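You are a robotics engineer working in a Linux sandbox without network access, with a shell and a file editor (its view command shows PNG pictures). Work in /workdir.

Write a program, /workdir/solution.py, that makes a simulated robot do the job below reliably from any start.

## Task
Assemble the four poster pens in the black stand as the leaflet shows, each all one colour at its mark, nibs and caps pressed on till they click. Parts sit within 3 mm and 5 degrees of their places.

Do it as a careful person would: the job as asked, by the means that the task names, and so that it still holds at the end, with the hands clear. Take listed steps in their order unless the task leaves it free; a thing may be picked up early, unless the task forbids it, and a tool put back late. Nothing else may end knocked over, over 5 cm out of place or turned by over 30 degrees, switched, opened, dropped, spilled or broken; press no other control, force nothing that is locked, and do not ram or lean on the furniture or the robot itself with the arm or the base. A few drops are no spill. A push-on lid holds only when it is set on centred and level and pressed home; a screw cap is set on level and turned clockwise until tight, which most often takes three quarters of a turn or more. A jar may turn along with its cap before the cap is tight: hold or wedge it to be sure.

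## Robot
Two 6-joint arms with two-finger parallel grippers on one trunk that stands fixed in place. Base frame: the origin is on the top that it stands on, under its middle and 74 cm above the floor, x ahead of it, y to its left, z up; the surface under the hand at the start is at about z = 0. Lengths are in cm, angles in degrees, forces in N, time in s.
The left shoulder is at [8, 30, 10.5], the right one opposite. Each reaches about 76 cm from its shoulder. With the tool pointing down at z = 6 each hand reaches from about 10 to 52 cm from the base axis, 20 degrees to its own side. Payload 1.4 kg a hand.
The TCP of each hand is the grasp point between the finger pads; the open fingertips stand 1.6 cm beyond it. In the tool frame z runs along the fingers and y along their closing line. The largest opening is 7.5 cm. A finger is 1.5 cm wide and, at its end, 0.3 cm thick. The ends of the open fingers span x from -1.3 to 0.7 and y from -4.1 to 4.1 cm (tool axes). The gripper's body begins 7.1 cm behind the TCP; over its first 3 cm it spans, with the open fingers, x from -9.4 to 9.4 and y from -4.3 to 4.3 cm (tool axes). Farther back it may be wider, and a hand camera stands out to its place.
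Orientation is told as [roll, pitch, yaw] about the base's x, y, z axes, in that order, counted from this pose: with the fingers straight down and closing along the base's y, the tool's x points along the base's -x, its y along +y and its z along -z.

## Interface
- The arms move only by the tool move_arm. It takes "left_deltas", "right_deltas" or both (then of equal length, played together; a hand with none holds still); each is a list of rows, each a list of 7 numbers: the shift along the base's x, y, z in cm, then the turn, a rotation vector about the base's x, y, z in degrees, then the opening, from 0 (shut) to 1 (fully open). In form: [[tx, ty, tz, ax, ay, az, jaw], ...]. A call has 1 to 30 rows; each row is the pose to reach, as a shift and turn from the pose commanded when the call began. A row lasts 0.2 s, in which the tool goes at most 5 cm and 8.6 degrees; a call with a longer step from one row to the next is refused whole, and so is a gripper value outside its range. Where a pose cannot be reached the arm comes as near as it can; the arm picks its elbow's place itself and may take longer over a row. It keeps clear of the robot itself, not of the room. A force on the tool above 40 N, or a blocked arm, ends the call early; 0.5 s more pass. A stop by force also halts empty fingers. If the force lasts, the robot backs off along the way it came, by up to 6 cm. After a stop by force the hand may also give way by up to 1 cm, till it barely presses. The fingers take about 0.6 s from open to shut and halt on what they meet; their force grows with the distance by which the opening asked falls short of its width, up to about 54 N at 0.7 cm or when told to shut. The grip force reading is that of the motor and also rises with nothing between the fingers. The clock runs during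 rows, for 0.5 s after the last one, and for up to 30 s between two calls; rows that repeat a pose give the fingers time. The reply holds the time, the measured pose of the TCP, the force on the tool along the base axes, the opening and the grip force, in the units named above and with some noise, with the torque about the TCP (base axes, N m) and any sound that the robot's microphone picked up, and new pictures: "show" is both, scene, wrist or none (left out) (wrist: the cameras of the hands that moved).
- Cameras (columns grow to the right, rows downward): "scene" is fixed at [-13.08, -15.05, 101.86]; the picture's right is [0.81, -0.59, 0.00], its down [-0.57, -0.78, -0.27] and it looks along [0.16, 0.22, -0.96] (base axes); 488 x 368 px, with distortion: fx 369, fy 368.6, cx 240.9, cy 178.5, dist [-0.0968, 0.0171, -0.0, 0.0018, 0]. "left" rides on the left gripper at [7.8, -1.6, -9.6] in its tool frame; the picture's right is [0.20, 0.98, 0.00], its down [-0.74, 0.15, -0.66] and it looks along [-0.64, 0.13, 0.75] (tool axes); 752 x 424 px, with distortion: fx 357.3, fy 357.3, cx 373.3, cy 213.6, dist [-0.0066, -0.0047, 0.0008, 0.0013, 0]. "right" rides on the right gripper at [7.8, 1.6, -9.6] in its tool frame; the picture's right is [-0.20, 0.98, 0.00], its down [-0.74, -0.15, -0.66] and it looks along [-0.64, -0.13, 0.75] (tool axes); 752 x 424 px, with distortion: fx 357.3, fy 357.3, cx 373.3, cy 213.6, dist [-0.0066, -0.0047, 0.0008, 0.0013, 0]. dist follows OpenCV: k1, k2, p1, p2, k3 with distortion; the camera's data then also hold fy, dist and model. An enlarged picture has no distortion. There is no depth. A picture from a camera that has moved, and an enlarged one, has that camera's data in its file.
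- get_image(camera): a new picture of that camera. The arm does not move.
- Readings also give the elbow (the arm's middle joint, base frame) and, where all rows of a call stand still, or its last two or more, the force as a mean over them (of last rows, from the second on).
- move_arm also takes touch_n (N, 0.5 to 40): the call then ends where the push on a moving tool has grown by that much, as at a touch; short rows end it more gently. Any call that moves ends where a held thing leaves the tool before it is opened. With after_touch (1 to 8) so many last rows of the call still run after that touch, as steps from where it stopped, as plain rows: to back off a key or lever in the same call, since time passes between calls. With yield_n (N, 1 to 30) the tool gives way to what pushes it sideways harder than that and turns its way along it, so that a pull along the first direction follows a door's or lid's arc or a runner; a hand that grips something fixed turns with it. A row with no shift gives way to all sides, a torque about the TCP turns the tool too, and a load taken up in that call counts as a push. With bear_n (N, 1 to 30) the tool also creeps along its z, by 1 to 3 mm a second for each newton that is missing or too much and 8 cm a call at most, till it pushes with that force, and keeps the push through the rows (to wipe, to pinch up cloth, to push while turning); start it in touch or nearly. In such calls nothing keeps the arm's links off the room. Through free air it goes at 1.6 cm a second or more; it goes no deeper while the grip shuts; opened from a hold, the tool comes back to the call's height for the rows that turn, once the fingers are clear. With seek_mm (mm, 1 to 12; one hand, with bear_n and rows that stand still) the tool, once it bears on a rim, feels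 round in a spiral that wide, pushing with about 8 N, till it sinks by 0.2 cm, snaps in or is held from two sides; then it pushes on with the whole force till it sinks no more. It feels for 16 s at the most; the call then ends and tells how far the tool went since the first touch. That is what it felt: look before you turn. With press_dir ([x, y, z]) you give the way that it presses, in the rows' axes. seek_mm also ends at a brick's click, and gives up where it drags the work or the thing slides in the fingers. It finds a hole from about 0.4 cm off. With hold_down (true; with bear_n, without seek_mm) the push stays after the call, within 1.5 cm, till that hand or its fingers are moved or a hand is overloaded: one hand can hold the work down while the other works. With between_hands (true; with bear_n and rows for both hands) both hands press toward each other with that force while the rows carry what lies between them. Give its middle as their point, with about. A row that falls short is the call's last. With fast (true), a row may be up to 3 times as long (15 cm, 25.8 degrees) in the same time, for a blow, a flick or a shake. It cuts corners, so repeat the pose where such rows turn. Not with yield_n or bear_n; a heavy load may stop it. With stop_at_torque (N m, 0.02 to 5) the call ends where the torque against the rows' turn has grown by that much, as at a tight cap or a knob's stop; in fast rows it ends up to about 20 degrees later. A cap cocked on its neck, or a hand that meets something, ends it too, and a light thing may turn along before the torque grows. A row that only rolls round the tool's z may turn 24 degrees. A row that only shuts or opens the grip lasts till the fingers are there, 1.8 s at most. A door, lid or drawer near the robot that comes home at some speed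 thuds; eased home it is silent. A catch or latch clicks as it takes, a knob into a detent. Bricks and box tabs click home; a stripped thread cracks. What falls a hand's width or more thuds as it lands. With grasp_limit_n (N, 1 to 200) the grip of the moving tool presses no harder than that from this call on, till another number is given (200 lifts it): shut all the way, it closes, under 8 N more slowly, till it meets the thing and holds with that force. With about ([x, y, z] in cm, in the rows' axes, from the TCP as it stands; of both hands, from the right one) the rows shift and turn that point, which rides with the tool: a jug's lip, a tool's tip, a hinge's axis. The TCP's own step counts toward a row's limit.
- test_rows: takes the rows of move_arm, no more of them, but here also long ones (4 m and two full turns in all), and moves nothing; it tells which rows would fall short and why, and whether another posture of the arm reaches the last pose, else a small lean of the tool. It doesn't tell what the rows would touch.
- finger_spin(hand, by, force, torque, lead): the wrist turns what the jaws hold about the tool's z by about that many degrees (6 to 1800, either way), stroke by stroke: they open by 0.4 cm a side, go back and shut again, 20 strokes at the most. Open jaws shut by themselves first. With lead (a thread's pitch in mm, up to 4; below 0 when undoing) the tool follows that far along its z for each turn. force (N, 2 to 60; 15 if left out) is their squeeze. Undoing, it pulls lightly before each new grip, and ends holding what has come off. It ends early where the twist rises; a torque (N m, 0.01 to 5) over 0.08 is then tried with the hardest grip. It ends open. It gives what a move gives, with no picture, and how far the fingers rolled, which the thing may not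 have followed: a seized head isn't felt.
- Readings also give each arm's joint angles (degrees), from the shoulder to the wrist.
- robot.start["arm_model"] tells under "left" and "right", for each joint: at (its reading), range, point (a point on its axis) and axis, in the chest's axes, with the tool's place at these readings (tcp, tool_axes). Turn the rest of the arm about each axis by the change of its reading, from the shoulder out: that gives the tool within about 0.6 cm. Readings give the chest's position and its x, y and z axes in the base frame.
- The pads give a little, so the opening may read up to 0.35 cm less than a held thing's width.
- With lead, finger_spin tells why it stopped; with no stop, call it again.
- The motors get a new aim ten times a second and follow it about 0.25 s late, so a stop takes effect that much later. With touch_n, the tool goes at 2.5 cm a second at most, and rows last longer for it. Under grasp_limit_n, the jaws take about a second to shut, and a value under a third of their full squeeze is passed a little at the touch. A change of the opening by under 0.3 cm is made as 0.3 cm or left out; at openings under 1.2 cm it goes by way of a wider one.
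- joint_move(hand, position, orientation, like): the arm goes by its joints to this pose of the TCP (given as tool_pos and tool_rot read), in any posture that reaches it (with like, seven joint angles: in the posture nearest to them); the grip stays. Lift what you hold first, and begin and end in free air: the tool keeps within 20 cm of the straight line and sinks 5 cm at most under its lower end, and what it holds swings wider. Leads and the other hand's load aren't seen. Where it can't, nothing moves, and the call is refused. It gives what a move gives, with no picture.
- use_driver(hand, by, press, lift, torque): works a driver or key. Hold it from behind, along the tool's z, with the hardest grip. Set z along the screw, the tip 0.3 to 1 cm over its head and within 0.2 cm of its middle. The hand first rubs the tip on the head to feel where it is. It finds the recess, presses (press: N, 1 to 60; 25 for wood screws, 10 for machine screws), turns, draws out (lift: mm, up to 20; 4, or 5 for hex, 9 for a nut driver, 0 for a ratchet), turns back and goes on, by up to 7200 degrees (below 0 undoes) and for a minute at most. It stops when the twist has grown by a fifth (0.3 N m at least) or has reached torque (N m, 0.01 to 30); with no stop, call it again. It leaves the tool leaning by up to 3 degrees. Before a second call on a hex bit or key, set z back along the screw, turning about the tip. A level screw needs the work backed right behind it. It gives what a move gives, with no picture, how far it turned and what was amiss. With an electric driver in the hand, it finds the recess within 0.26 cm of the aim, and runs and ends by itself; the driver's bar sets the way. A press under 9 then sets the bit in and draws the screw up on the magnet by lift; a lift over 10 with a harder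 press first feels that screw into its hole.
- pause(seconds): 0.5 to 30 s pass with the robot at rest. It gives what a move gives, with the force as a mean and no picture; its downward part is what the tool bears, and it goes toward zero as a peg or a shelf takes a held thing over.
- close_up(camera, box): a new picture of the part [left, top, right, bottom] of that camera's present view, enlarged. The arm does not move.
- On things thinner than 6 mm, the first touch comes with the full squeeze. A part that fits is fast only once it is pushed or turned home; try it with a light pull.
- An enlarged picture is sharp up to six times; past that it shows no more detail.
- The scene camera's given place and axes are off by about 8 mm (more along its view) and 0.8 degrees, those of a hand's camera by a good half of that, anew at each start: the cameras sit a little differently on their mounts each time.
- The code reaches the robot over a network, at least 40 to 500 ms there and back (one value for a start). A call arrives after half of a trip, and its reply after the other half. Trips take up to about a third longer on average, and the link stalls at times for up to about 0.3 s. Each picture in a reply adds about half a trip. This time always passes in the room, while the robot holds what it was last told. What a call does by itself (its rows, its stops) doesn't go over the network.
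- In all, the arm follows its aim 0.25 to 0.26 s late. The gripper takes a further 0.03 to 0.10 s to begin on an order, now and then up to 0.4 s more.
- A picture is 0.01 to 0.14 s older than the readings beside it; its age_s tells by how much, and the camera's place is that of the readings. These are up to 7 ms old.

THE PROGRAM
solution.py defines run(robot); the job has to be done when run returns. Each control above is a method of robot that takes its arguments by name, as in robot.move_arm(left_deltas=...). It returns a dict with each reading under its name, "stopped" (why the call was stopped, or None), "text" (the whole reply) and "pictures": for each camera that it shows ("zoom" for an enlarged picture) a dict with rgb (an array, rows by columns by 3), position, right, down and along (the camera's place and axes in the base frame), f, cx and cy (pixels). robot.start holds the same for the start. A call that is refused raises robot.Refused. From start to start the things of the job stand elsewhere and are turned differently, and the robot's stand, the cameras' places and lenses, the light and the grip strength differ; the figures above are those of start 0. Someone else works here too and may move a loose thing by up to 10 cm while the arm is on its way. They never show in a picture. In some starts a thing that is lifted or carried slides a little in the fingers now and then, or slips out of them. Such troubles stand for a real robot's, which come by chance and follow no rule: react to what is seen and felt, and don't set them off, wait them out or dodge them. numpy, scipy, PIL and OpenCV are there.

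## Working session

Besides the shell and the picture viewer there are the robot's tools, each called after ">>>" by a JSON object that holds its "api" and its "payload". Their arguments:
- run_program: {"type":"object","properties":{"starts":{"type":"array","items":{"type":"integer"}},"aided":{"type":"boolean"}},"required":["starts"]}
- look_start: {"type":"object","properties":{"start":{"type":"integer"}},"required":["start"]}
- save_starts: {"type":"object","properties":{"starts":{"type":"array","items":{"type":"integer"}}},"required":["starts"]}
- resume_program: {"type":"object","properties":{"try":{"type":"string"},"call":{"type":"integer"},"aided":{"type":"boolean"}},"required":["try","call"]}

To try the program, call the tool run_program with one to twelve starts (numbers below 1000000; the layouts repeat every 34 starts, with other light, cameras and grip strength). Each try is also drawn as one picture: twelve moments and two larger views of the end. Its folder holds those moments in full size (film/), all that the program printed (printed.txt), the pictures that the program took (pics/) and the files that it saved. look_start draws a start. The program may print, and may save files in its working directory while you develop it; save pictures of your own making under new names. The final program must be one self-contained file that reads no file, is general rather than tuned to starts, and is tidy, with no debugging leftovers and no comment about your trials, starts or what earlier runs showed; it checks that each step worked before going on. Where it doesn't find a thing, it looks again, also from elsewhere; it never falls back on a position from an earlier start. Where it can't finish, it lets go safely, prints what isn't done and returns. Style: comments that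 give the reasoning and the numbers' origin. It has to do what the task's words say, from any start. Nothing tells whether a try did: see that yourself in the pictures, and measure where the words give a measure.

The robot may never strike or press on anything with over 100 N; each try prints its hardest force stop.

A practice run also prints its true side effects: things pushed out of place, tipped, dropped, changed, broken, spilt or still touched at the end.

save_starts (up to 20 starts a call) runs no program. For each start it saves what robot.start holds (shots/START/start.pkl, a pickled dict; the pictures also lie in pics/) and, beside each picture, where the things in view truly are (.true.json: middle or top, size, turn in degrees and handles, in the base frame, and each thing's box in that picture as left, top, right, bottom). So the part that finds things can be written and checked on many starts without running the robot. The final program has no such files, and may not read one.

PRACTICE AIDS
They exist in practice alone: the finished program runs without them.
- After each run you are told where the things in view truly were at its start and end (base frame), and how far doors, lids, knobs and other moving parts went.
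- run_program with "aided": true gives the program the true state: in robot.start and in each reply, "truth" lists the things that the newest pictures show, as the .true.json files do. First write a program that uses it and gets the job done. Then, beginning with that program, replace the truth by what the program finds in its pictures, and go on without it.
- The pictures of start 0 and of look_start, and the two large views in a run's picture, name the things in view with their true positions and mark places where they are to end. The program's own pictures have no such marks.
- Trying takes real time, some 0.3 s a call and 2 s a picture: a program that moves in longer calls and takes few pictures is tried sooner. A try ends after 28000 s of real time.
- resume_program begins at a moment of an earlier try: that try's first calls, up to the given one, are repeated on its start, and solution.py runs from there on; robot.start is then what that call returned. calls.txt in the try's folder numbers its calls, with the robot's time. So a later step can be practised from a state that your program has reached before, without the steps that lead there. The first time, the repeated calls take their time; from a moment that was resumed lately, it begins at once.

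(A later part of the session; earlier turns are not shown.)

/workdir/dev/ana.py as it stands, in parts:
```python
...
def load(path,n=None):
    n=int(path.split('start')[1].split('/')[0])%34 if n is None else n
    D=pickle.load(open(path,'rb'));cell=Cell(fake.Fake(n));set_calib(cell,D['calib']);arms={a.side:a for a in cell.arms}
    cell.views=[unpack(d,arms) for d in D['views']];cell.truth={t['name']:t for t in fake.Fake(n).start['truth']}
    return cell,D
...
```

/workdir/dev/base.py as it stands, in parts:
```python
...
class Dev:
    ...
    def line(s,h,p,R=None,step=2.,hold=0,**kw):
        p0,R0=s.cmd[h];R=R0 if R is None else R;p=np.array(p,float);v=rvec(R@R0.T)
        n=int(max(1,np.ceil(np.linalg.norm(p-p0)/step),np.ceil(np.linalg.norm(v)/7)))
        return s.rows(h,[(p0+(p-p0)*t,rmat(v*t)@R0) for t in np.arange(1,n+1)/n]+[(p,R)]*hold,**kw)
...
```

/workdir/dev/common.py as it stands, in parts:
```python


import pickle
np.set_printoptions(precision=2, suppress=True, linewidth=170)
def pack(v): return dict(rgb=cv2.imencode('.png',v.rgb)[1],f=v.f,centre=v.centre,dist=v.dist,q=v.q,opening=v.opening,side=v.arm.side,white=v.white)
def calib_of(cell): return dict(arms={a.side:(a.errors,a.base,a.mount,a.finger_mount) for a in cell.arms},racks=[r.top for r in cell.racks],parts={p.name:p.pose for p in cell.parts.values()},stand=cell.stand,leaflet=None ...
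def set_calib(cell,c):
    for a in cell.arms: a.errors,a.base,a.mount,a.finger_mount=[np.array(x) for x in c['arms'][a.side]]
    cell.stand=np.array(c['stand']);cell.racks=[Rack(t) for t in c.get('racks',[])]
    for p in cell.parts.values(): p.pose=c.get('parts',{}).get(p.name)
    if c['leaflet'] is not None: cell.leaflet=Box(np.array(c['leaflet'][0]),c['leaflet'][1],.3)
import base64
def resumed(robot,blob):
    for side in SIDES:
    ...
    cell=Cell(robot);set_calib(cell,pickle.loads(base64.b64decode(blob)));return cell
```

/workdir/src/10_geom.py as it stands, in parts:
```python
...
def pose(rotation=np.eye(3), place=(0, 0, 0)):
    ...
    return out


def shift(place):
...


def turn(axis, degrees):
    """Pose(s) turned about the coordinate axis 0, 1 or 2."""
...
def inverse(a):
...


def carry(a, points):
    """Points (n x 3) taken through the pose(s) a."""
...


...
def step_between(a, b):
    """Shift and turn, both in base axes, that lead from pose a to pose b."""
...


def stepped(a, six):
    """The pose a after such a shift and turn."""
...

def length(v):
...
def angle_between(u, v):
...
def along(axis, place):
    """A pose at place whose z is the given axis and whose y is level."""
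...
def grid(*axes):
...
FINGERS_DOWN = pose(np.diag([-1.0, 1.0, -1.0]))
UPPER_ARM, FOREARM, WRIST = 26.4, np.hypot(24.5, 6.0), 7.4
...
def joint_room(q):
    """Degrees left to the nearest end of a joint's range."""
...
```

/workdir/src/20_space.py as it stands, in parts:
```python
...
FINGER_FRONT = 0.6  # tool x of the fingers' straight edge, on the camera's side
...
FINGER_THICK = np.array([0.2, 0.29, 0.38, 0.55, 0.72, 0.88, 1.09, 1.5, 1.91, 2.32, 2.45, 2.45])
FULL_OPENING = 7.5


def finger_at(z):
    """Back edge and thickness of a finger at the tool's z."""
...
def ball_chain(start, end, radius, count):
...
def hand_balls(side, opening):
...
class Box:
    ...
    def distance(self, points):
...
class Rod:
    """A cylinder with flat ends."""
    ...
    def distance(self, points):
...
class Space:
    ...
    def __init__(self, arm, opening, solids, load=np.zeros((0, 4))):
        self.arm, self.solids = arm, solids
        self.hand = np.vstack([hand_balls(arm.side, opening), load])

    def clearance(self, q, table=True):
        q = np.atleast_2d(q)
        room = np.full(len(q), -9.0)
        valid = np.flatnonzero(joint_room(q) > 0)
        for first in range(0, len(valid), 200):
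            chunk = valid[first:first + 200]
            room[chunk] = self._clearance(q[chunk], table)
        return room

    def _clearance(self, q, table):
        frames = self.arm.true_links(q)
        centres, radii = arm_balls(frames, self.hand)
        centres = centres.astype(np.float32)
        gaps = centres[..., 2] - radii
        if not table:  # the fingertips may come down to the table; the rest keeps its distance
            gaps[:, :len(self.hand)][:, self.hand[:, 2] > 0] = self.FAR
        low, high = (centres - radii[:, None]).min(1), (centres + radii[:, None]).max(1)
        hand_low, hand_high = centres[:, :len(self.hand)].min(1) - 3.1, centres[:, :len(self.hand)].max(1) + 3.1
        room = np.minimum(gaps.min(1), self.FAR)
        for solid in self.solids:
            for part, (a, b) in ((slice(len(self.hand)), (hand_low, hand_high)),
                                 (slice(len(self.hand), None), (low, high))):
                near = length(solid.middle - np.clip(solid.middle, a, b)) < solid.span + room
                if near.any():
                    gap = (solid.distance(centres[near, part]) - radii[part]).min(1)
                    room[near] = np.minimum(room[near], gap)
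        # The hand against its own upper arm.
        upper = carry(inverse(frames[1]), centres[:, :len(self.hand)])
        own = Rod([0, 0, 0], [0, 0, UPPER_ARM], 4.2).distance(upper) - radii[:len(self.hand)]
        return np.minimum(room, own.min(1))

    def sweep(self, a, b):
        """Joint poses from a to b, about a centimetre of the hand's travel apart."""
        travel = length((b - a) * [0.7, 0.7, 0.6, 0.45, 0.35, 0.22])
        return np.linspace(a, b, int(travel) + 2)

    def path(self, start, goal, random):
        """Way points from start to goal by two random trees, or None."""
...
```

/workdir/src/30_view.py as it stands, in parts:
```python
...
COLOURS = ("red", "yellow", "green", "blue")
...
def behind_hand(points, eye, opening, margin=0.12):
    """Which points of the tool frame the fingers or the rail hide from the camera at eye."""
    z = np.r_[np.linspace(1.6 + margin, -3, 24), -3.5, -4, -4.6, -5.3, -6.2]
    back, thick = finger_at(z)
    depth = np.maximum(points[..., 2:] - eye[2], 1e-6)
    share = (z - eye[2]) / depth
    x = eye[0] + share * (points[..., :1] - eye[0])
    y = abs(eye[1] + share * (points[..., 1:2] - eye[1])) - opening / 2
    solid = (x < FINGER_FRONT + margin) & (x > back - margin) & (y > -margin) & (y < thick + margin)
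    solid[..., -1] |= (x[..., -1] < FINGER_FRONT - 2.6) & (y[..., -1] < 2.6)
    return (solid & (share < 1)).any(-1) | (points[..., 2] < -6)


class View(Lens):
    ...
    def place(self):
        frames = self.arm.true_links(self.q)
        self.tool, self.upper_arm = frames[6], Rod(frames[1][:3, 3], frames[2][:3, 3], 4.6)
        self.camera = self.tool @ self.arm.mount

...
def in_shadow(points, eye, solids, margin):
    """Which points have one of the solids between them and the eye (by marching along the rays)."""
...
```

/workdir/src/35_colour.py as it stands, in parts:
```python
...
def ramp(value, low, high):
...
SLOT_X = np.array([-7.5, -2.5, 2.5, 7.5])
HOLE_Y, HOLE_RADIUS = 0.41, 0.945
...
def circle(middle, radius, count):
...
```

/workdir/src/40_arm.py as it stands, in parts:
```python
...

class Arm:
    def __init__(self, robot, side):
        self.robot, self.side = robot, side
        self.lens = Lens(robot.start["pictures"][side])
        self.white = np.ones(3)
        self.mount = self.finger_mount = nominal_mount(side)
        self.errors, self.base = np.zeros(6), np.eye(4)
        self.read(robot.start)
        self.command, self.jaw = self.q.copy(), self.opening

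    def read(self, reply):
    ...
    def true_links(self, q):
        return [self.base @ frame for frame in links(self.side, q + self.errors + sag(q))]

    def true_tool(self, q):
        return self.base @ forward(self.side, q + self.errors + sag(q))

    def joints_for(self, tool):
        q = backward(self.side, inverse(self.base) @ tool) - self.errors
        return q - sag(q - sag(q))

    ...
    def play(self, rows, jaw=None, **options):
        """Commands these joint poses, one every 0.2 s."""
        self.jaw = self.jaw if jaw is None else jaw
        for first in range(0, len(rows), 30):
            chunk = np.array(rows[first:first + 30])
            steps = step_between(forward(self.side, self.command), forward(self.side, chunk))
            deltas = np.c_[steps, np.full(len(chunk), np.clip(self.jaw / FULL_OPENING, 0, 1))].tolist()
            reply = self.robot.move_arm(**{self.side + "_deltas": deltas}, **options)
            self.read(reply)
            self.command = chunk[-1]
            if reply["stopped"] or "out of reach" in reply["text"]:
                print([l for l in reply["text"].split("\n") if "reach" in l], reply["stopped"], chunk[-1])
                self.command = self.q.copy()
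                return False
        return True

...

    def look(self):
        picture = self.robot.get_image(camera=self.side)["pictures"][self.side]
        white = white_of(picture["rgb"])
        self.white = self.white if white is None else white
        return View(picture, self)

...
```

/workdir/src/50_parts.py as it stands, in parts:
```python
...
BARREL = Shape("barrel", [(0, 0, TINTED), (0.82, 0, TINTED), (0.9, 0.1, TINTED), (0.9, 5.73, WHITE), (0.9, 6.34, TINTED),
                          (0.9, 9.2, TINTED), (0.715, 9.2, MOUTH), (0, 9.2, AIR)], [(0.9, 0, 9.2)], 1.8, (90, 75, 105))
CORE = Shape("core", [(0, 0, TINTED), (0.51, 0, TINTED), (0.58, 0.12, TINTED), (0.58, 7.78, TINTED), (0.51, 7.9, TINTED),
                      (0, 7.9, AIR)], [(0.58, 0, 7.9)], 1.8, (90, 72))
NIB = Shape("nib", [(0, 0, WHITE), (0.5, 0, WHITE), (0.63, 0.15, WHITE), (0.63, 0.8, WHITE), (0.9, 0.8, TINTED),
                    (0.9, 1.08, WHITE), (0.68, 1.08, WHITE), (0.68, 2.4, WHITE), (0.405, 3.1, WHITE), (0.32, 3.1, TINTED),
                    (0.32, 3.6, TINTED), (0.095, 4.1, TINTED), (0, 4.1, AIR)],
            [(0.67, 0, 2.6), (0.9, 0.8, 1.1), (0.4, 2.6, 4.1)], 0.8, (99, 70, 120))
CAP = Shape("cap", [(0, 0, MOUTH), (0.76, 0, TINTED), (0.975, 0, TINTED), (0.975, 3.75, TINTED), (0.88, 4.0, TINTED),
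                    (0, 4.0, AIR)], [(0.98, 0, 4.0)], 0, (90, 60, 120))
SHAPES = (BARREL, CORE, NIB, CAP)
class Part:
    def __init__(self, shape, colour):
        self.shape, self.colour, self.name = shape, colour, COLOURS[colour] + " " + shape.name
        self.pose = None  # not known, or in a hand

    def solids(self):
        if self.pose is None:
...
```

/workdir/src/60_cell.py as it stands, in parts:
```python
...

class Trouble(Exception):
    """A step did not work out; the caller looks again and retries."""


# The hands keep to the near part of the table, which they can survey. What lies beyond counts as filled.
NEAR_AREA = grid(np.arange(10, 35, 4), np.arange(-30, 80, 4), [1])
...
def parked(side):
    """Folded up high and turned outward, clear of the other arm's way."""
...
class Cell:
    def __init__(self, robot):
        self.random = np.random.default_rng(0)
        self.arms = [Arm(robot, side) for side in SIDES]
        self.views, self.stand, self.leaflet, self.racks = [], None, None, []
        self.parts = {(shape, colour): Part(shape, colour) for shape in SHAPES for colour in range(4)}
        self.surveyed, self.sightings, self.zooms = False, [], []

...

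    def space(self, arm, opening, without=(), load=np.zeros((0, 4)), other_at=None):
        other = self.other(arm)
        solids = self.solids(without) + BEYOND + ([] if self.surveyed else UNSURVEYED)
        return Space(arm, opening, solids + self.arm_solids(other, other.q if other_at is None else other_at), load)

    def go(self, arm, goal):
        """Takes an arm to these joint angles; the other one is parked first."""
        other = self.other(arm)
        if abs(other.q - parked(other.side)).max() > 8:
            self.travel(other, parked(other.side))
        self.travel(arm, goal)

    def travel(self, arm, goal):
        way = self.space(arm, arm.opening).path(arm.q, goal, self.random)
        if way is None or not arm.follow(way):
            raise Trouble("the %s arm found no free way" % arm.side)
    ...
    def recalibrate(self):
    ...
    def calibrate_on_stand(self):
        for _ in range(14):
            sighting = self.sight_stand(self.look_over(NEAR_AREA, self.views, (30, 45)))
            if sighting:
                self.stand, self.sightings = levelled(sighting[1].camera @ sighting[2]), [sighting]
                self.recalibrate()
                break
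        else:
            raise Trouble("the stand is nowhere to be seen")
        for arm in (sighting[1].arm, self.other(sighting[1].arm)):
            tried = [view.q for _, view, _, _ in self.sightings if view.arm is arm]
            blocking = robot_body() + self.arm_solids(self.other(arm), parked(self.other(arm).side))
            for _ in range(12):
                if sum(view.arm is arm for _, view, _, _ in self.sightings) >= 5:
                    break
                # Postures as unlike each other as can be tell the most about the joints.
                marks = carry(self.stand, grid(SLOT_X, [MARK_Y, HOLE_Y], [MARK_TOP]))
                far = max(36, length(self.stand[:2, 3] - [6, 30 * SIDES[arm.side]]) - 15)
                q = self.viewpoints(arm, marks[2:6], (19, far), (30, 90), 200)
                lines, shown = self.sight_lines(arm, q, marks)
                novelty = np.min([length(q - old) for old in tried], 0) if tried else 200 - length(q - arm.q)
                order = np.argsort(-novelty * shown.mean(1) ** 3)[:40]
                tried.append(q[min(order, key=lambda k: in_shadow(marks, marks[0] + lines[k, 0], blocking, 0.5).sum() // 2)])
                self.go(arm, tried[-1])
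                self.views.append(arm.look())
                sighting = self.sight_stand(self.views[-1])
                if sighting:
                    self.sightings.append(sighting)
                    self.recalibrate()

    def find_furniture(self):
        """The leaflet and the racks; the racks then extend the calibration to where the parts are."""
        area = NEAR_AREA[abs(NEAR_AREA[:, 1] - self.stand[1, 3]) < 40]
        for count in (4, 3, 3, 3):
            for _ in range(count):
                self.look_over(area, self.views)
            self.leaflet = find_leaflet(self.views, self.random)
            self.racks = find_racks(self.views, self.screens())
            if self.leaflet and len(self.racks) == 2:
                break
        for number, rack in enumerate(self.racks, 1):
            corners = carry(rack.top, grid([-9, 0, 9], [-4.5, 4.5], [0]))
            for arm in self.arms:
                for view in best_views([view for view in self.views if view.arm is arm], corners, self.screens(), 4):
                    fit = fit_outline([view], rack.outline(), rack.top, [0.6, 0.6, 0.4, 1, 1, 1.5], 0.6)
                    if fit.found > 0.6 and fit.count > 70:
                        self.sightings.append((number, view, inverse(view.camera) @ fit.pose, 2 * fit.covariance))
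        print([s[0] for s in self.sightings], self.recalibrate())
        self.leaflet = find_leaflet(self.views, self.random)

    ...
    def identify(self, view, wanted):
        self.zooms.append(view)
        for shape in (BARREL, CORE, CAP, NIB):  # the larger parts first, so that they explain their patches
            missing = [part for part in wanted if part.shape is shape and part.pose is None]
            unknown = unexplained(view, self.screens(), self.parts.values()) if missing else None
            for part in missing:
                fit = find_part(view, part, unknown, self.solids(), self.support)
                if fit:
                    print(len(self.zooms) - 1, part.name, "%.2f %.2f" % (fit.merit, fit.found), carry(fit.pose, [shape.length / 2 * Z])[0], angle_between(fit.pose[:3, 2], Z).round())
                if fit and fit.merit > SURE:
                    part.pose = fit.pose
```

View /workdir/tmp/a.png

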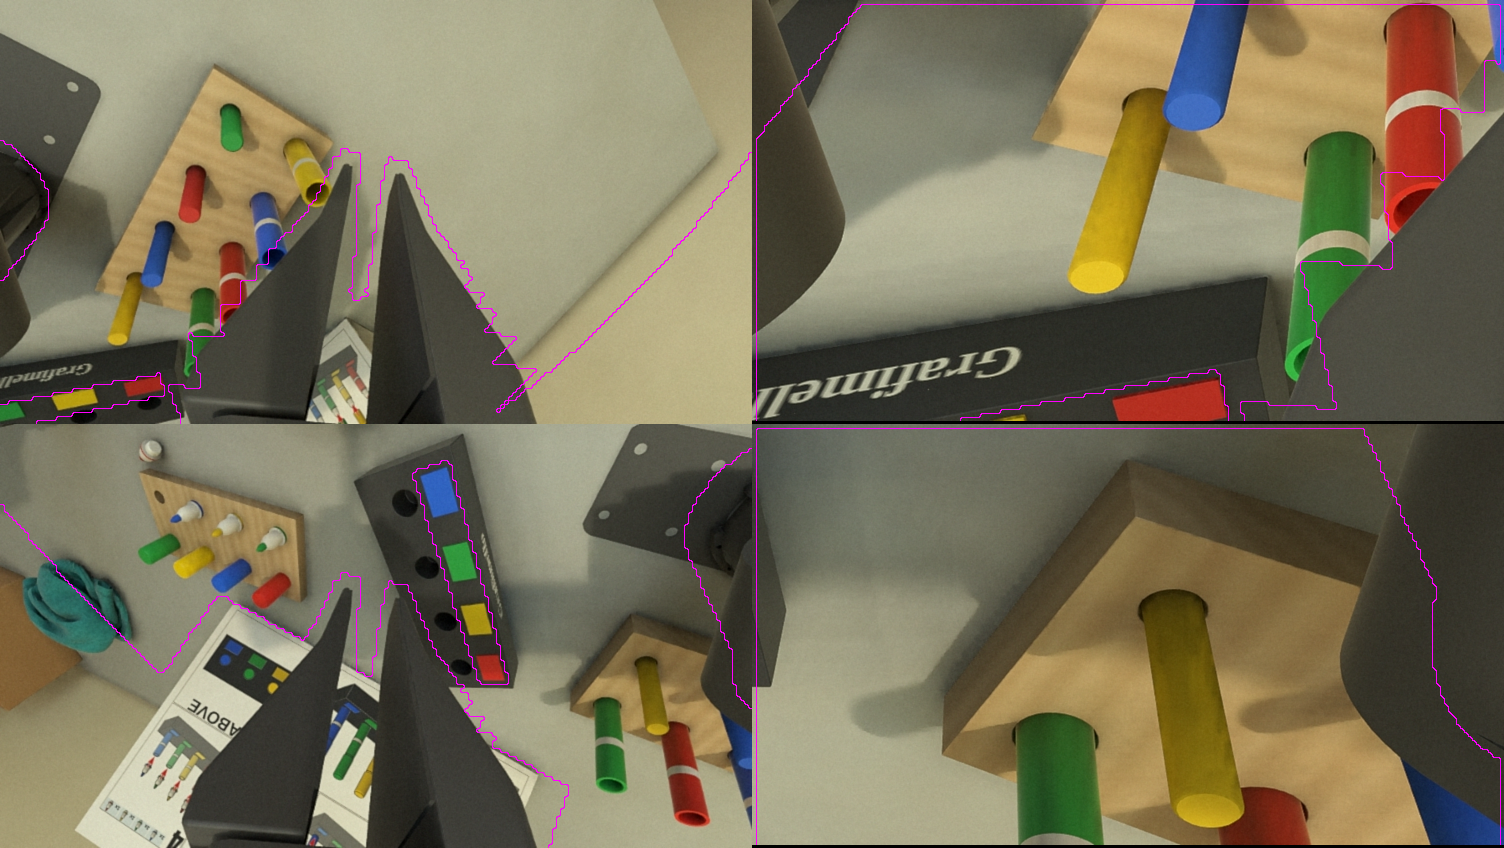

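```bash
cd /workdir && python3 - <<'E'
s=open('src/30_view.py').read()
s=s.replace('''    z = np.r_[np.linspace(1.6 + margin, -3, 24), -3.5, -4, -4.6, -5.3, -6.2]
    back, thick = finger_at(z)
    depth = np.maximum(points[..., 2:] - eye[2], 1e-6)
''','''    depth = np.maximum(points[..., 2:] - eye[2], 1e-6)
    # Each ray is tested where it passes the fingers' front face, and at fixed heights.
    front = eye[2] + depth * (eye[0] - FINGER_FRONT) / np.maximum(eye[0] - points[..., :1], 1e-6)
    z = np.concatenate([np.clip(front, -6.2, 1.6), 0 * front + np.linspace(1.6 + margin, -6.2, 24)], -1)
    back, thick = finger_at(z)
''')
s=s.replace("Rod(frames[1][:3, 3], frames[2][:3, 3], 4.6)","Rod(*carry(frames[1], [-4 * Z, UPPER_ARM * Z]), 6.5)")
open('src/30_view.py','w').write(s)

s=open('src/40_arm.py').read()
s=s.replace('''        self.errors, self.base = np.zeros(6), np.eye(4)
''','''        # The calibration, and a correction of it that holds where the hand is now.
        self.errors, self.base, self.local = np.zeros(6), np.eye(4), np.eye(4)
''')
s=s.replace("[self.base @ frame for","[self.local @ self.base @ frame for").replace("return self.base @ forward","return self.local @ self.base @ forward").replace("inverse(self.base) @ tool","inverse(self.local @ self.base) @ tool")
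s=s.replace('''                print([l for l in reply["text"].split("\\n") if "reach" in l], reply["stopped"], chunk[-1])
''','''                note("STOP", [l for l in reply["text"].split("\\n") if "reach" in l], reply["stopped"], chunk[-1])
''')
s=s.replace('''            self.command = chunk[-1]
''','''            self.command = chunk[-1]
            note_text(reply)
''')
s=s.replace('''    def look(self):''','''    def slide(self, goal, speed=0.8, **options):
        """Moves the tool along a straight line. The command keeps its lead over the reading, which is
        what gravity and friction take; so repeating the move makes up for what is left."""
        step = step_between(self.tool, goal)
        count = int(max(length(step[:3]), length(step[3:]) / 4) / speed) + 1
        rows = self.joints_for(stepped(self.tool, step * np.linspace(0, 1, count + 1)[1:, None]))
        if joint_room(rows).min() < -1:
            raise Trouble("the %s arm cannot reach" % self.side)
        if not self.play(rows[[*range(count), -1]] + self.command - self.q, **options):
            raise Trouble("the %s arm was stopped" % self.side)

    def miss(self, goal, point):
        """How far a point of the tool frame still has to go."""
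        return (carry(goal, [point]) - carry(self.tool, [point]))[0]

    def settle(self, goal, point, within, tries):
        """Repeats a move till the point is near enough (sideways, in height): the joints stick and slip."""
        for _ in range(tries):
            self.slide(goal)
            miss = self.miss(goal, point)
            note("   miss", miss)
            if length(miss[:2]) < within[0] and abs(miss[2]) < within[1]:
                return True
        return False

    def set_jaw(self, opening, **options):
        self.play([self.command], jaw=opening, **options)

    def look(self):''')
s=s.replace('''class Arm:''','''class Trouble(Exception):
    """A step did not work out; the caller looks again and retries."""


class Arm:''')
open('src/40_arm.py','w').write(s)

s=open('src/60_cell.py').read()
s=s.replace('''class Trouble(Exception):
    """A step did not work out; the caller looks again and retries."""


''','')
s=s.replace("        print([s[0] for s in self.sightings], self.recalibrate())\n","        self.recalibrate()\n")
s=s.replace('''                if fit:
                    print(len(self.zooms) - 1, part.name, "%.2f %.2f" % (fit.merit, fit.found), carry(fit.pose, [shape.length / 2 * Z])[0], angle_between(fit.pose[:3, 2], Z).round())
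''','''                note_fit("seen", view, part, fit)
''').replace("        self.zooms.append(view)\n","").replace("self.surveyed, self.sightings, self.zooms = False, [], []","self.surveyed, self.sightings = False, []")
s=s.replace('''    def go(self, arm, goal):
        """Takes an arm to these joint angles; the other one is parked first."""
        other = self.other(arm)
        if abs(other.q - parked(other.side)).max() > 8:
            self.travel(other, parked(other.side))
        self.travel(arm, goal)

    def travel(self, arm, goal):
        way = self.space(arm, arm.opening).path(arm.q, goal, self.random)
''','''    def go(self, arm, goal, load=NO_LOAD):
        """Takes an arm to these joint angles; the other one is parked first."""
        other = self.other(arm)
        if abs(other.q - parked(other.side)).max() > 8:
            self.travel(other, parked(other.side))
        self.travel(arm, goal, load)

    def travel(self, arm, goal, load=NO_LOAD):
        way = self.space(arm, arm.opening, load=load).path(arm.q, goal, self.random)
        arm.local = np.eye(4)
''').replace("load=np.zeros((0, 4))","load=NO_LOAD")
open('src/60_cell.py','w').write(s)
s=open('src/20_space.py').read()
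s=s.replace("FULL_OPENING = 7.5\n","FULL_OPENING = 7.5\nNO_LOAD = np.zeros((0, 4))\n").replace("load=np.zeros((0, 4))","load=NO_LOAD")
open('src/20_space.py','w').write(s)
E
cat > src/70_grips.py <<'E'

# ------------------------------------------------------------------------------------------------
# Grips. The part's axis lies between the pads; the fingers may lean from along it (0) to across it.
# ------------------------------------------------------------------------------------------------

# For each shape: its radius where it is held, that stretch of its length, and the heights down to
# which the fingers may come. They stay above the barrel's band, leave 5.8 cm of the core free to go
# into the barrel, and keep off the nib's flange.
HOLDS = {BARREL: (0.9, 6.4, 9.2, [6.8]), CORE: (0.58, 5.8, 7.8, [5.9]),
         NIB: (0.68, 1.1, 2.4, [1.22, 1.5]), CAP: (0.975, 0.2, 3.75, [0.7, 1.4, 2.1])}
# At this lean the wrist is right above the part, so that pressing does not bend it.
BEST_LEAN = 13
FINGERTIP = np.array([0, 0, 1.6])
PAD_RIM = np.array([[x, 0, z] for z in np.linspace(1.6, -1.6, 33) for x in np.linspace(finger_at(z)[0], FINGER_FRONT, 12)])


def grips_of(shape):
    """The tool's poses in the part's frame, their leans, and their costs."""
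    _, low, high, feet = HOLDS[shape]
    lean, reach, foot = grid(np.arange(BEST_LEAN - 102, 92, 6), np.arange(-1.5, 1.6, 0.12), feet).T
    tools = shift(reach[:, None] * X) @ turn(1, -lean) @ FINGERS_DOWN @ shift(-FINGERTIP)
    pad = carry(tools, PAD_RIM)
    tools[:, 2, 3] += foot - np.where(abs(pad[..., 0]) < 0.8, pad[..., 2], 9).min(1)
    # The line of contact should be long, and well inside the pad.
    x, _, z = np.moveaxis(carry(inverse(tools), np.linspace(low, high, 30)[:, None] * Z), -1, 0)
    inside = np.min([1.6 - z, z + 2, FINGER_FRONT - x, 0.75 * (x - finger_at(z)[0])], 0)
    contact = ramp(inside, 0, 0.45).mean(1) * (high - low)
    cost = 2 * ramp(contact, 1.1, 0.3) + ramp(contact, 2.2, 0) + abs(lean - BEST_LEAN) / 30
    return tools[contact > 0.35], lean[contact > 0.35], cost[contact > 0.35]


GRIPS = {shape: grips_of(shape) for shape in SHAPES}


def raised(at, height):
    return shift(np.multiply.outer(height, Z)) @ at


def load_of(shape, held):
    """A part at the pose held (tool frame) as balls."""
    balls = np.vstack([ball_chain(low * Z, high * Z, radius, int((high - low) / radius) + 2) for radius, low, high in shape.rods])
    return np.c_[carry(held, balls[:, :3]), balls[:, 3]]


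class Pick:
    """A way to take a part: the tool's pose and opening, and how far above it the hand waits."""

    def __init__(self, arm, cost, tool, opening, lean, rise, held):
        self.arm, self.cost, self.tool, self.opening, self.lean, self.rise = arm, cost, tool, opening, lean, rise
        self.held = held  # the part in the tool frame, once the fingers have shut


def picks(cell, arm, part, near=None):
    """Yields the best pick at each lean, the likeliest leans first; near limits them to one hand pose."""
    grips, leans, costs = GRIPS[part.shape]
    waist, upright = HOLDS[part.shape][0], abs(part.pose[2, 2]) > 0.9
    turns = np.arange(0, 360, 15 if upright else 6)
    spin, number = grid(turns, np.arange(len(grips))).astype(int).T
    tools = along(part.pose[:3, 2], part.pose[:3, 3]) @ turn(2, spin) @ grips[number]
    tips = carry(tools, [[-0.65, 0, 1.6], [FINGER_FRONT, 0, 1.6]])[..., 2].min(1)
    top = carry(part.pose, part.shape.rings.reshape(-1, 3))[:, 2].max()
    # The hand may sag by a centimetre on arrival; on the way back the part has to leave its hole.
    rise = np.maximum(top - tips + 1.5, part.shape.sunk + 1.3)
    room = np.minimum(joint_room(arm.joints_for(tools)), joint_room(arm.joints_for(raised(tools, rise))))
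    cost = costs[number] + ramp(room, 15, 3) + 5 * abs(tools[:, 2, 1])
    usable = (room > 3) & (abs(tools[:, 2, 1]) < 0.23) & (tools[:, 2, 2] < -0.3) & (tips > 0.05)
    if near is not None:
        apart = length(step_between(near.tool, tools)[:, 3:])
        usable, cost = usable & (leans[number] == near.lean) & (apart < 25), cost + apart / 20
    # The gaps between the part and the two fingers; in a tight spot one or both have to be small.
    gaps = [(0.65, 0.65), (0.35, 0.35)] if upright else list(itertools.product((0.65, 0.35, 0.2, 0.05), repeat=2))
    local = [solid for solid in cell.solids([part]) if solid.distance(part.pose[None, :3, 3])[0] < part.shape.length + 4]
    for lean in sorted(set(leans[number[usable]]), key=lambda lean: cost[usable & (leans[number] == lean)].min()):
        rows = np.flatnonzero(usable & (leans[number] == lean))
        if upright:  # nothing limits the depth of the grip, so the best few will do
            rows = rows[costs[number[rows]] <= np.sort(np.unique(costs[number[rows]]))[:3][-1]]
        options = []
        for a, b in gaps:
            opening, beside = 2 * waist + a + b, tools[rows] @ shift(Y * (a - b) / 2)
            points = hand_balls(arm.side, opening)
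            points = carry(beside, points[points[:, 2] > -1.5, :3])
            # Raised a little, the fingers' clearance is that to the sides and not that to what is below.
            touch, side = (np.min([solid.distance(points + height * Z).min(1) for solid in local]
                                  + [points[..., 2].min(1) + height], 0) for height in (0, 0.35))
            play = np.minimum(side, min(a, b))
            total = cost[rows] + 4 * ramp(play, 0.35, 0) + 0.5 * ramp(min(a, b), 0.65, 0.05) + 0.3 * ramp(touch, 0.15, 0)
            options += [(total[k], rows[k], opening, beside[k]) for k in np.flatnonzero((touch > 0.02) & (side > 0.04))]
        best, checked = None, set()
        for total, row, opening, tool in sorted(options, key=lambda option: option[0]):
            if best and total > best.cost:
                break
            if spin[row] in checked:
                continue
            checked.add(spin[row])
            space = cell.space(arm, opening, [part], other_at=parked(cell.other(arm).side))
            body = space.clearance(arm.joints_for(raised(tool, np.array([0, rise[row]]))), fingertips=False).min()
            total += 2 * ramp(body, 1.5, 0.4)
            if body > 0.4 and (best is None or total < best.cost):
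                best = Pick(arm, total, tool, opening, lean, rise[row], inverse(turn(2, spin[row]) @ grips[number[row]]))
        if best:
            yield best


def placings(cell, arm, part, held, goal, rise):
    """The best tool pose that puts the held part at goal, coming from rise cm above; and its cost."""
    tools = goal @ turn(2, np.arange(0, 360, 10)) @ inverse(held)
    q = arm.joints_for(raised(tools[:, None], np.array([0, rise / 2, rise])))
    room = joint_room(q).min(1)
    tools, q, room = tools[room > 4], q[room > 4], room[room > 4]
    if not len(tools):
        return None, np.inf
    pen = [other for other in cell.parts.values() if other.colour == part.colour and other.fitted]
    space = cell.space(arm, 2 * HOLDS[part.shape][0] + 1, [part] + pen, other_at=parked(cell.other(arm).side))
    clear = space.clearance(q.reshape(-1, 6)).reshape(-1, 3).min(1)
    # The camera should see the place past the other pens; a bent arm holds its pose better than a stretched one.
    eyes = (raised(tools, rise) @ arm.mount)[:, :3, 3]
    mouth = carry(goal, circle(Z * (rise - 1.5), 1.0, 8)[0])
    hidden = np.array([in_shadow(mouth, eye, space.solids[:-7], 0.1).mean() for eye in eyes])
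    cost = 2 * ramp(clear, 1.8, 0.4) + 1.5 * ramp(room, 20, 4) + 3 * hidden + ramp(q[:, 0, 2], 90, 30) + abs(q[:, 0, 4]) / 90
    cost[clear < 0.4] = np.inf
    return tools[cost.argmin()], cost.min()


def plan(cell, part, goal, rise):
    """The cheapest pick from which the part can be put at goal (any pick if goal is None), or None."""
    best, best_cost = None, np.inf
    for arm in cell.arms:
        for pick in picks(cell, arm, part):
            if pick.cost > best_cost + 1.5:
                break
            cost = pick.cost + 0.3 * (abs(arm.q - parked(arm.side)).max() < 8) + cell.random.uniform(0, 0.8 * part.failures)
            if cost < best_cost and goal is not None:
                cost += placings(cell, arm, part, pick.held, goal, rise)[1]
            if cost < best_cost:
                best, best_cost = pick, cost
    note("plan", part.name, best and (best.arm.side, best.lean, round(best.opening, 2), round(best.cost, 2), round(best_cost, 2)))
    return best
E
python3 - <<'E'
s=open('/workdir/src/20_space.py').read()
s=s.replace("def clearance(self, q, table=True):","def clearance(self, q, fingertips=True):").replace("self._clearance(q[chunk], table)","self._clearance(q[chunk], self.hand if fingertips else self.hand[self.hand[:, 2] < -1.5])")
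a=s.index("    def _clearance");b=s.index("    def sweep")
body=s[a:b].replace("def _clearance(self, q, table):","def _clearance(self, q, hand):").replace('''        if not table:  # the fingertips may come down to the table; the rest keeps its distance
            gaps[:, :len(self.hand)][:, self.hand[:, 2] > 0] = self.FAR
''','').replace("self.hand","hand")
s=s[:a]+body+s[b:]
open('/workdir/src/20_space.py','w').write(s)
s=open('/workdir/src/50_parts.py').read()
s=s.replace('''        self.pose = None  # not known, or in a hand
''','''        self.pose = None  # not known, or in a hand
        self.fitted, self.failures = False, 0
''')
open('/workdir/src/50_parts.py','w').write(s)
E
cat >> dev/common.py <<'E'
LOG=[];SHOTS=[]
def note(*a):
    LOG.append(' '.join(str(np.round(x,2)) if isinstance(x,(float,np.floating,np.ndarray)) else str(x) for x in a))
    if globals().get('ECHO'): print(LOG[-1])
def note_text(reply):
    for l in reply['text'].split('\n'):
        if not l.startswith(('left_','right_','time_s','chest')) and l.strip() and not l.startswith(('Moved','moved')): note('  TEXT',l[:200])
def note_fit(what,view,part,fit):
    if fit is None: return
    if not SHOTS or SHOTS[-1][0] is not view: SHOTS.append((view,view.arm.local.copy(),[]))
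    SHOTS[-1][2].append((what,part.name,inverse(view.camera)@fit.pose))
    note(what,'#%d'%(len(SHOTS)-1),part.name,'m%.2f f%.2f n%d'%(getattr(fit,'merit',0),fit.found,fit.count),fit.pose[:3,3],'tilt %.1f'%angle_between(fit.pose[:3,2],Z))
def dump(cell,name='state.pkl'):
    open('log.txt','w').write('\n'.join(LOG)+'\n')
    pickle.dump(dict(calib=calib_of(cell),views=[pack(v) for v in cell.views],shots=[(pack(v),l,f) for v,l,f in SHOTS]),open(name,'wb'))
E
cat > tmp/p1.py <<'E'
exec(open('/workdir/dev/ana.py').read())
ECHO=1
cell,D=load('/workdir/runs/015_start17/survey.pkl');cell.surveyed=True
nm={'barrel':'pen barrel','core':'ink core','nib':'pen nib','cap':'pen cap'}
for p in cell.parts.values():
    t=cell.truth.get(COLOURS[p.colour]+' '+nm[p.shape.name])
    if p.name=='green core': t=dict(centre=[16.4,43,4.55],tilt=0,foot_top_z=[.6,0])
    if t['tilt']==0:
        c=np.array(t['centre'])+([.7,.55,0] if t['centre'][1]>10 else [.9,.45,0]);c[2]=t['foot_top_z'][0];p.pose=shift(c)
pickle.dump(dict(calib=calib_of(cell)),open('/workdir/tmp/c17.pkl','wb'))
for a in cell.arms: a.q=parked(a.side)
print({s.name:len(g[0]) for s,g in GRIPS.items()})
for S,z,rise in ((BARREL,.7,4.5),(CORE,4.4,7),(NIB,9.1,2.3),(CAP,10.2,4.5)):
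    for c in range(4):
        p=cell.parts[S,c];goal=cell.stand@shift([SLOT_X[c],HOLE_Y,z]);t=time.time()
        k=plan(cell,p,goal,rise)
        if k:
            T,cost=placings(cell,k.arm,p,k.held,goal,rise);print('   ',k.arm.joints_for(k.tool).round(),k.arm.joints_for(T).round(),round(time.time()-t,1),k.held[:3,3])
        p.pose=goal if S is not CORE else raised(goal,-3.3);p.fitted=True
E
python3 tmp/p1.py; python3 -c "
import pickle;print(pickle.load(open('/workdir/shots/17/start.pkl','rb'))['text'][:900])"; tail -3 runs/015_start17/calls.txt | cut -c1-300
```

```text
{'barrel': 448, 'core': 430, 'nib': 599, 'cap': 1327}
plan red barrel ('left', np.float64(19.0), 3.1, np.float64(0.27), np.float64(0.57))
    [ 10. -30. 134.  62.   4.  19.] [-38. -19. 128.  56.   0.   7.] 0.7 [2.56 0.   8.12]
plan yellow barrel ('left', np.float64(19.0), 3.1, np.float64(0.27), np.float64(0.58))
    [ 41. -18. 127.  60. -14. -40.] [-51. -22. 130.  57.   1.  10.] 0.9 [2.56 0.   8.12]
plan green barrel ('left', np.float64(19.0), 3.1, np.float64(0.27), np.float64(0.58))
    [ -7. -31. 135.  62.   5.  20.] [-64. -23. 130.  57.   1.   8.] 0.8 [2.56 0.   8.12]
plan blue barrel ('left', np.float64(19.0), 3.1, np.float64(0.27), np.float64(0.57))
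    [ 28. -26. 132.  61. -11. -28.] [-77. -20. 129.  56.  -0.   7.] 0.8 [2.56 0.   8.12]
plan red core ('left', np.float64(25.0), 2.46, np.float64(0.77), np.float64(1.49))
    [ 25. -40. 141.  67.  17.  46.] [-38. -25. 126.  57.  -1.   2.] 0.7 [ 2.98 -0.    7.  ]
plan yellow core ('left', np.float64(13.0), 2.46, np.float64(0.82), np.float64(2.58))
    [ -6. -38. 139.  72.   5.  35.] [-50. -16. 119.  68.  -0.   9.] 0.9 [1.65 0.   7.41]
plan green core ('left', np.float64(31.0), 2.46, np.float64(0.9), np.float64(1.3))
    [ 63. -32. 139.  62. -29. -60.] [-65. -35. 133.  55.   0.   4.] 0.7 [3.56 0.   6.71]
plan blue core ('right', np.float64(55.0), 2.46, np.float64(1.83), np.float64(2.18))
    [79. 48. 62. 15.  7.  9.] [ 83. -11. 131.   5.   4.   7.] 0.8 [5.48 0.   4.92]
plan red nib ('right', np.float64(85.0), 2.36, np.float64(7.69), np.float64(8.9))
    [ 14. -40. 159.  61.  15. -71.] [ 63.  14. 137. -56.  22.   5.] 1.4 [1.83 0.   1.58]
plan yellow nib ('left', np.float64(19.0), 2.66, np.float64(1.46), np.float64(1.83))
    [-74.  29.  87.  62.  16.  73.] [-50. -22. 123.  63.  -2.  -0.] 2.9 [0.74 0.   2.84]
plan green nib ('left', np.float64(19.0), 2.66, np.float64(1.46), np.float64(1.85))
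    [-72.  21.  99.  63.  17.  87.] [-64. -23. 124.  64.   1.   8.] 2.5 [0.74 0.   2.84]
plan blue nib ('left', np.float64(19.0), 2.66, np.float64(1.46), np.float64(1.78))
    [-73.  35.  79.  53. -12. -31.] [-77. -21. 122.  63.  -2.   1.] 2.1 [0.74 0.   2.84]
plan red cap ('left', np.float64(25.0), 3.25, np.float64(0.4), np.float64(0.83))
    [-68.  20. 101.  53.  21.  66.] [-37. -27. 126.  59.  -4.  -3.] 3.2 [-0.02  0.    2.55]
plan yellow cap ('left', np.float64(31.0), 3.25, np.float64(0.6), np.float64(0.93))
    [-65.  27.  94.  34. -15. -22.] [-50. -36. 132.  57.  -2.  -0.] 3.0 [0.23 0.   2.57]
plan green cap ('left', np.float64(31.0), 3.25, np.float64(0.6), np.float64(0.95))
    [-65.  44.  64.  56. -28. -51.] [-65. -37. 132.  57.   0.   4.] 2.5 [0.23 0.   2.57]
plan blue cap ('right', np.float64(25.0), 3.25, np.float64(0.4), np.float64(0.85))
    [ 62.  -6. 130.  44. -24. -56.] [86. 10. 94. 51. -4. -2.] 2.4 [-0.02  0.    2.55]
time_s: 0.0
left_tool_pos: [30.18, 29.73, 14.45]
left_tool_rot: [-0.2, 1.4, 0.1]
left_ft_force: [-0.3, -0.2, 0.2]
left_ft_torque: [-0.04, -0.02, 0.01]
left_gripper_width: 7.5
left_gripper_force: 0.1
left_joint angles: [0.4, 4.3, 0.0, 96.0, 81.1, 89.8, 0.5]
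left_elbow: [9.99, 30.0, 36.8]
right_tool_pos: [39.72, -29.68, 12.22]
right_tool_rot: [0.2, 1.4, 0.1]
right_ft_force: [-0.8, -0.4, -0.2]
right_ft_torque: [0.01, 0.0, 0.02]
right_gripper_width: 7.5
right_gripper_force: 0.0
right_joint angles: [0.4, 26.0, 0.0, 73.5, 81.9, 89.8, 0.3]
right_elbow: [19.62, -29.88, 34.22]
chest position: [0.0, -0.0, 10.51]
chest axes: [[1.0, 0.0, 0.0], [0.0, 1.0, 0.0], [0.0, 0.0, 1.0]]
100 244.1 s close_up
101 250.0 s move_arm
102 251.0 s move_arm
```

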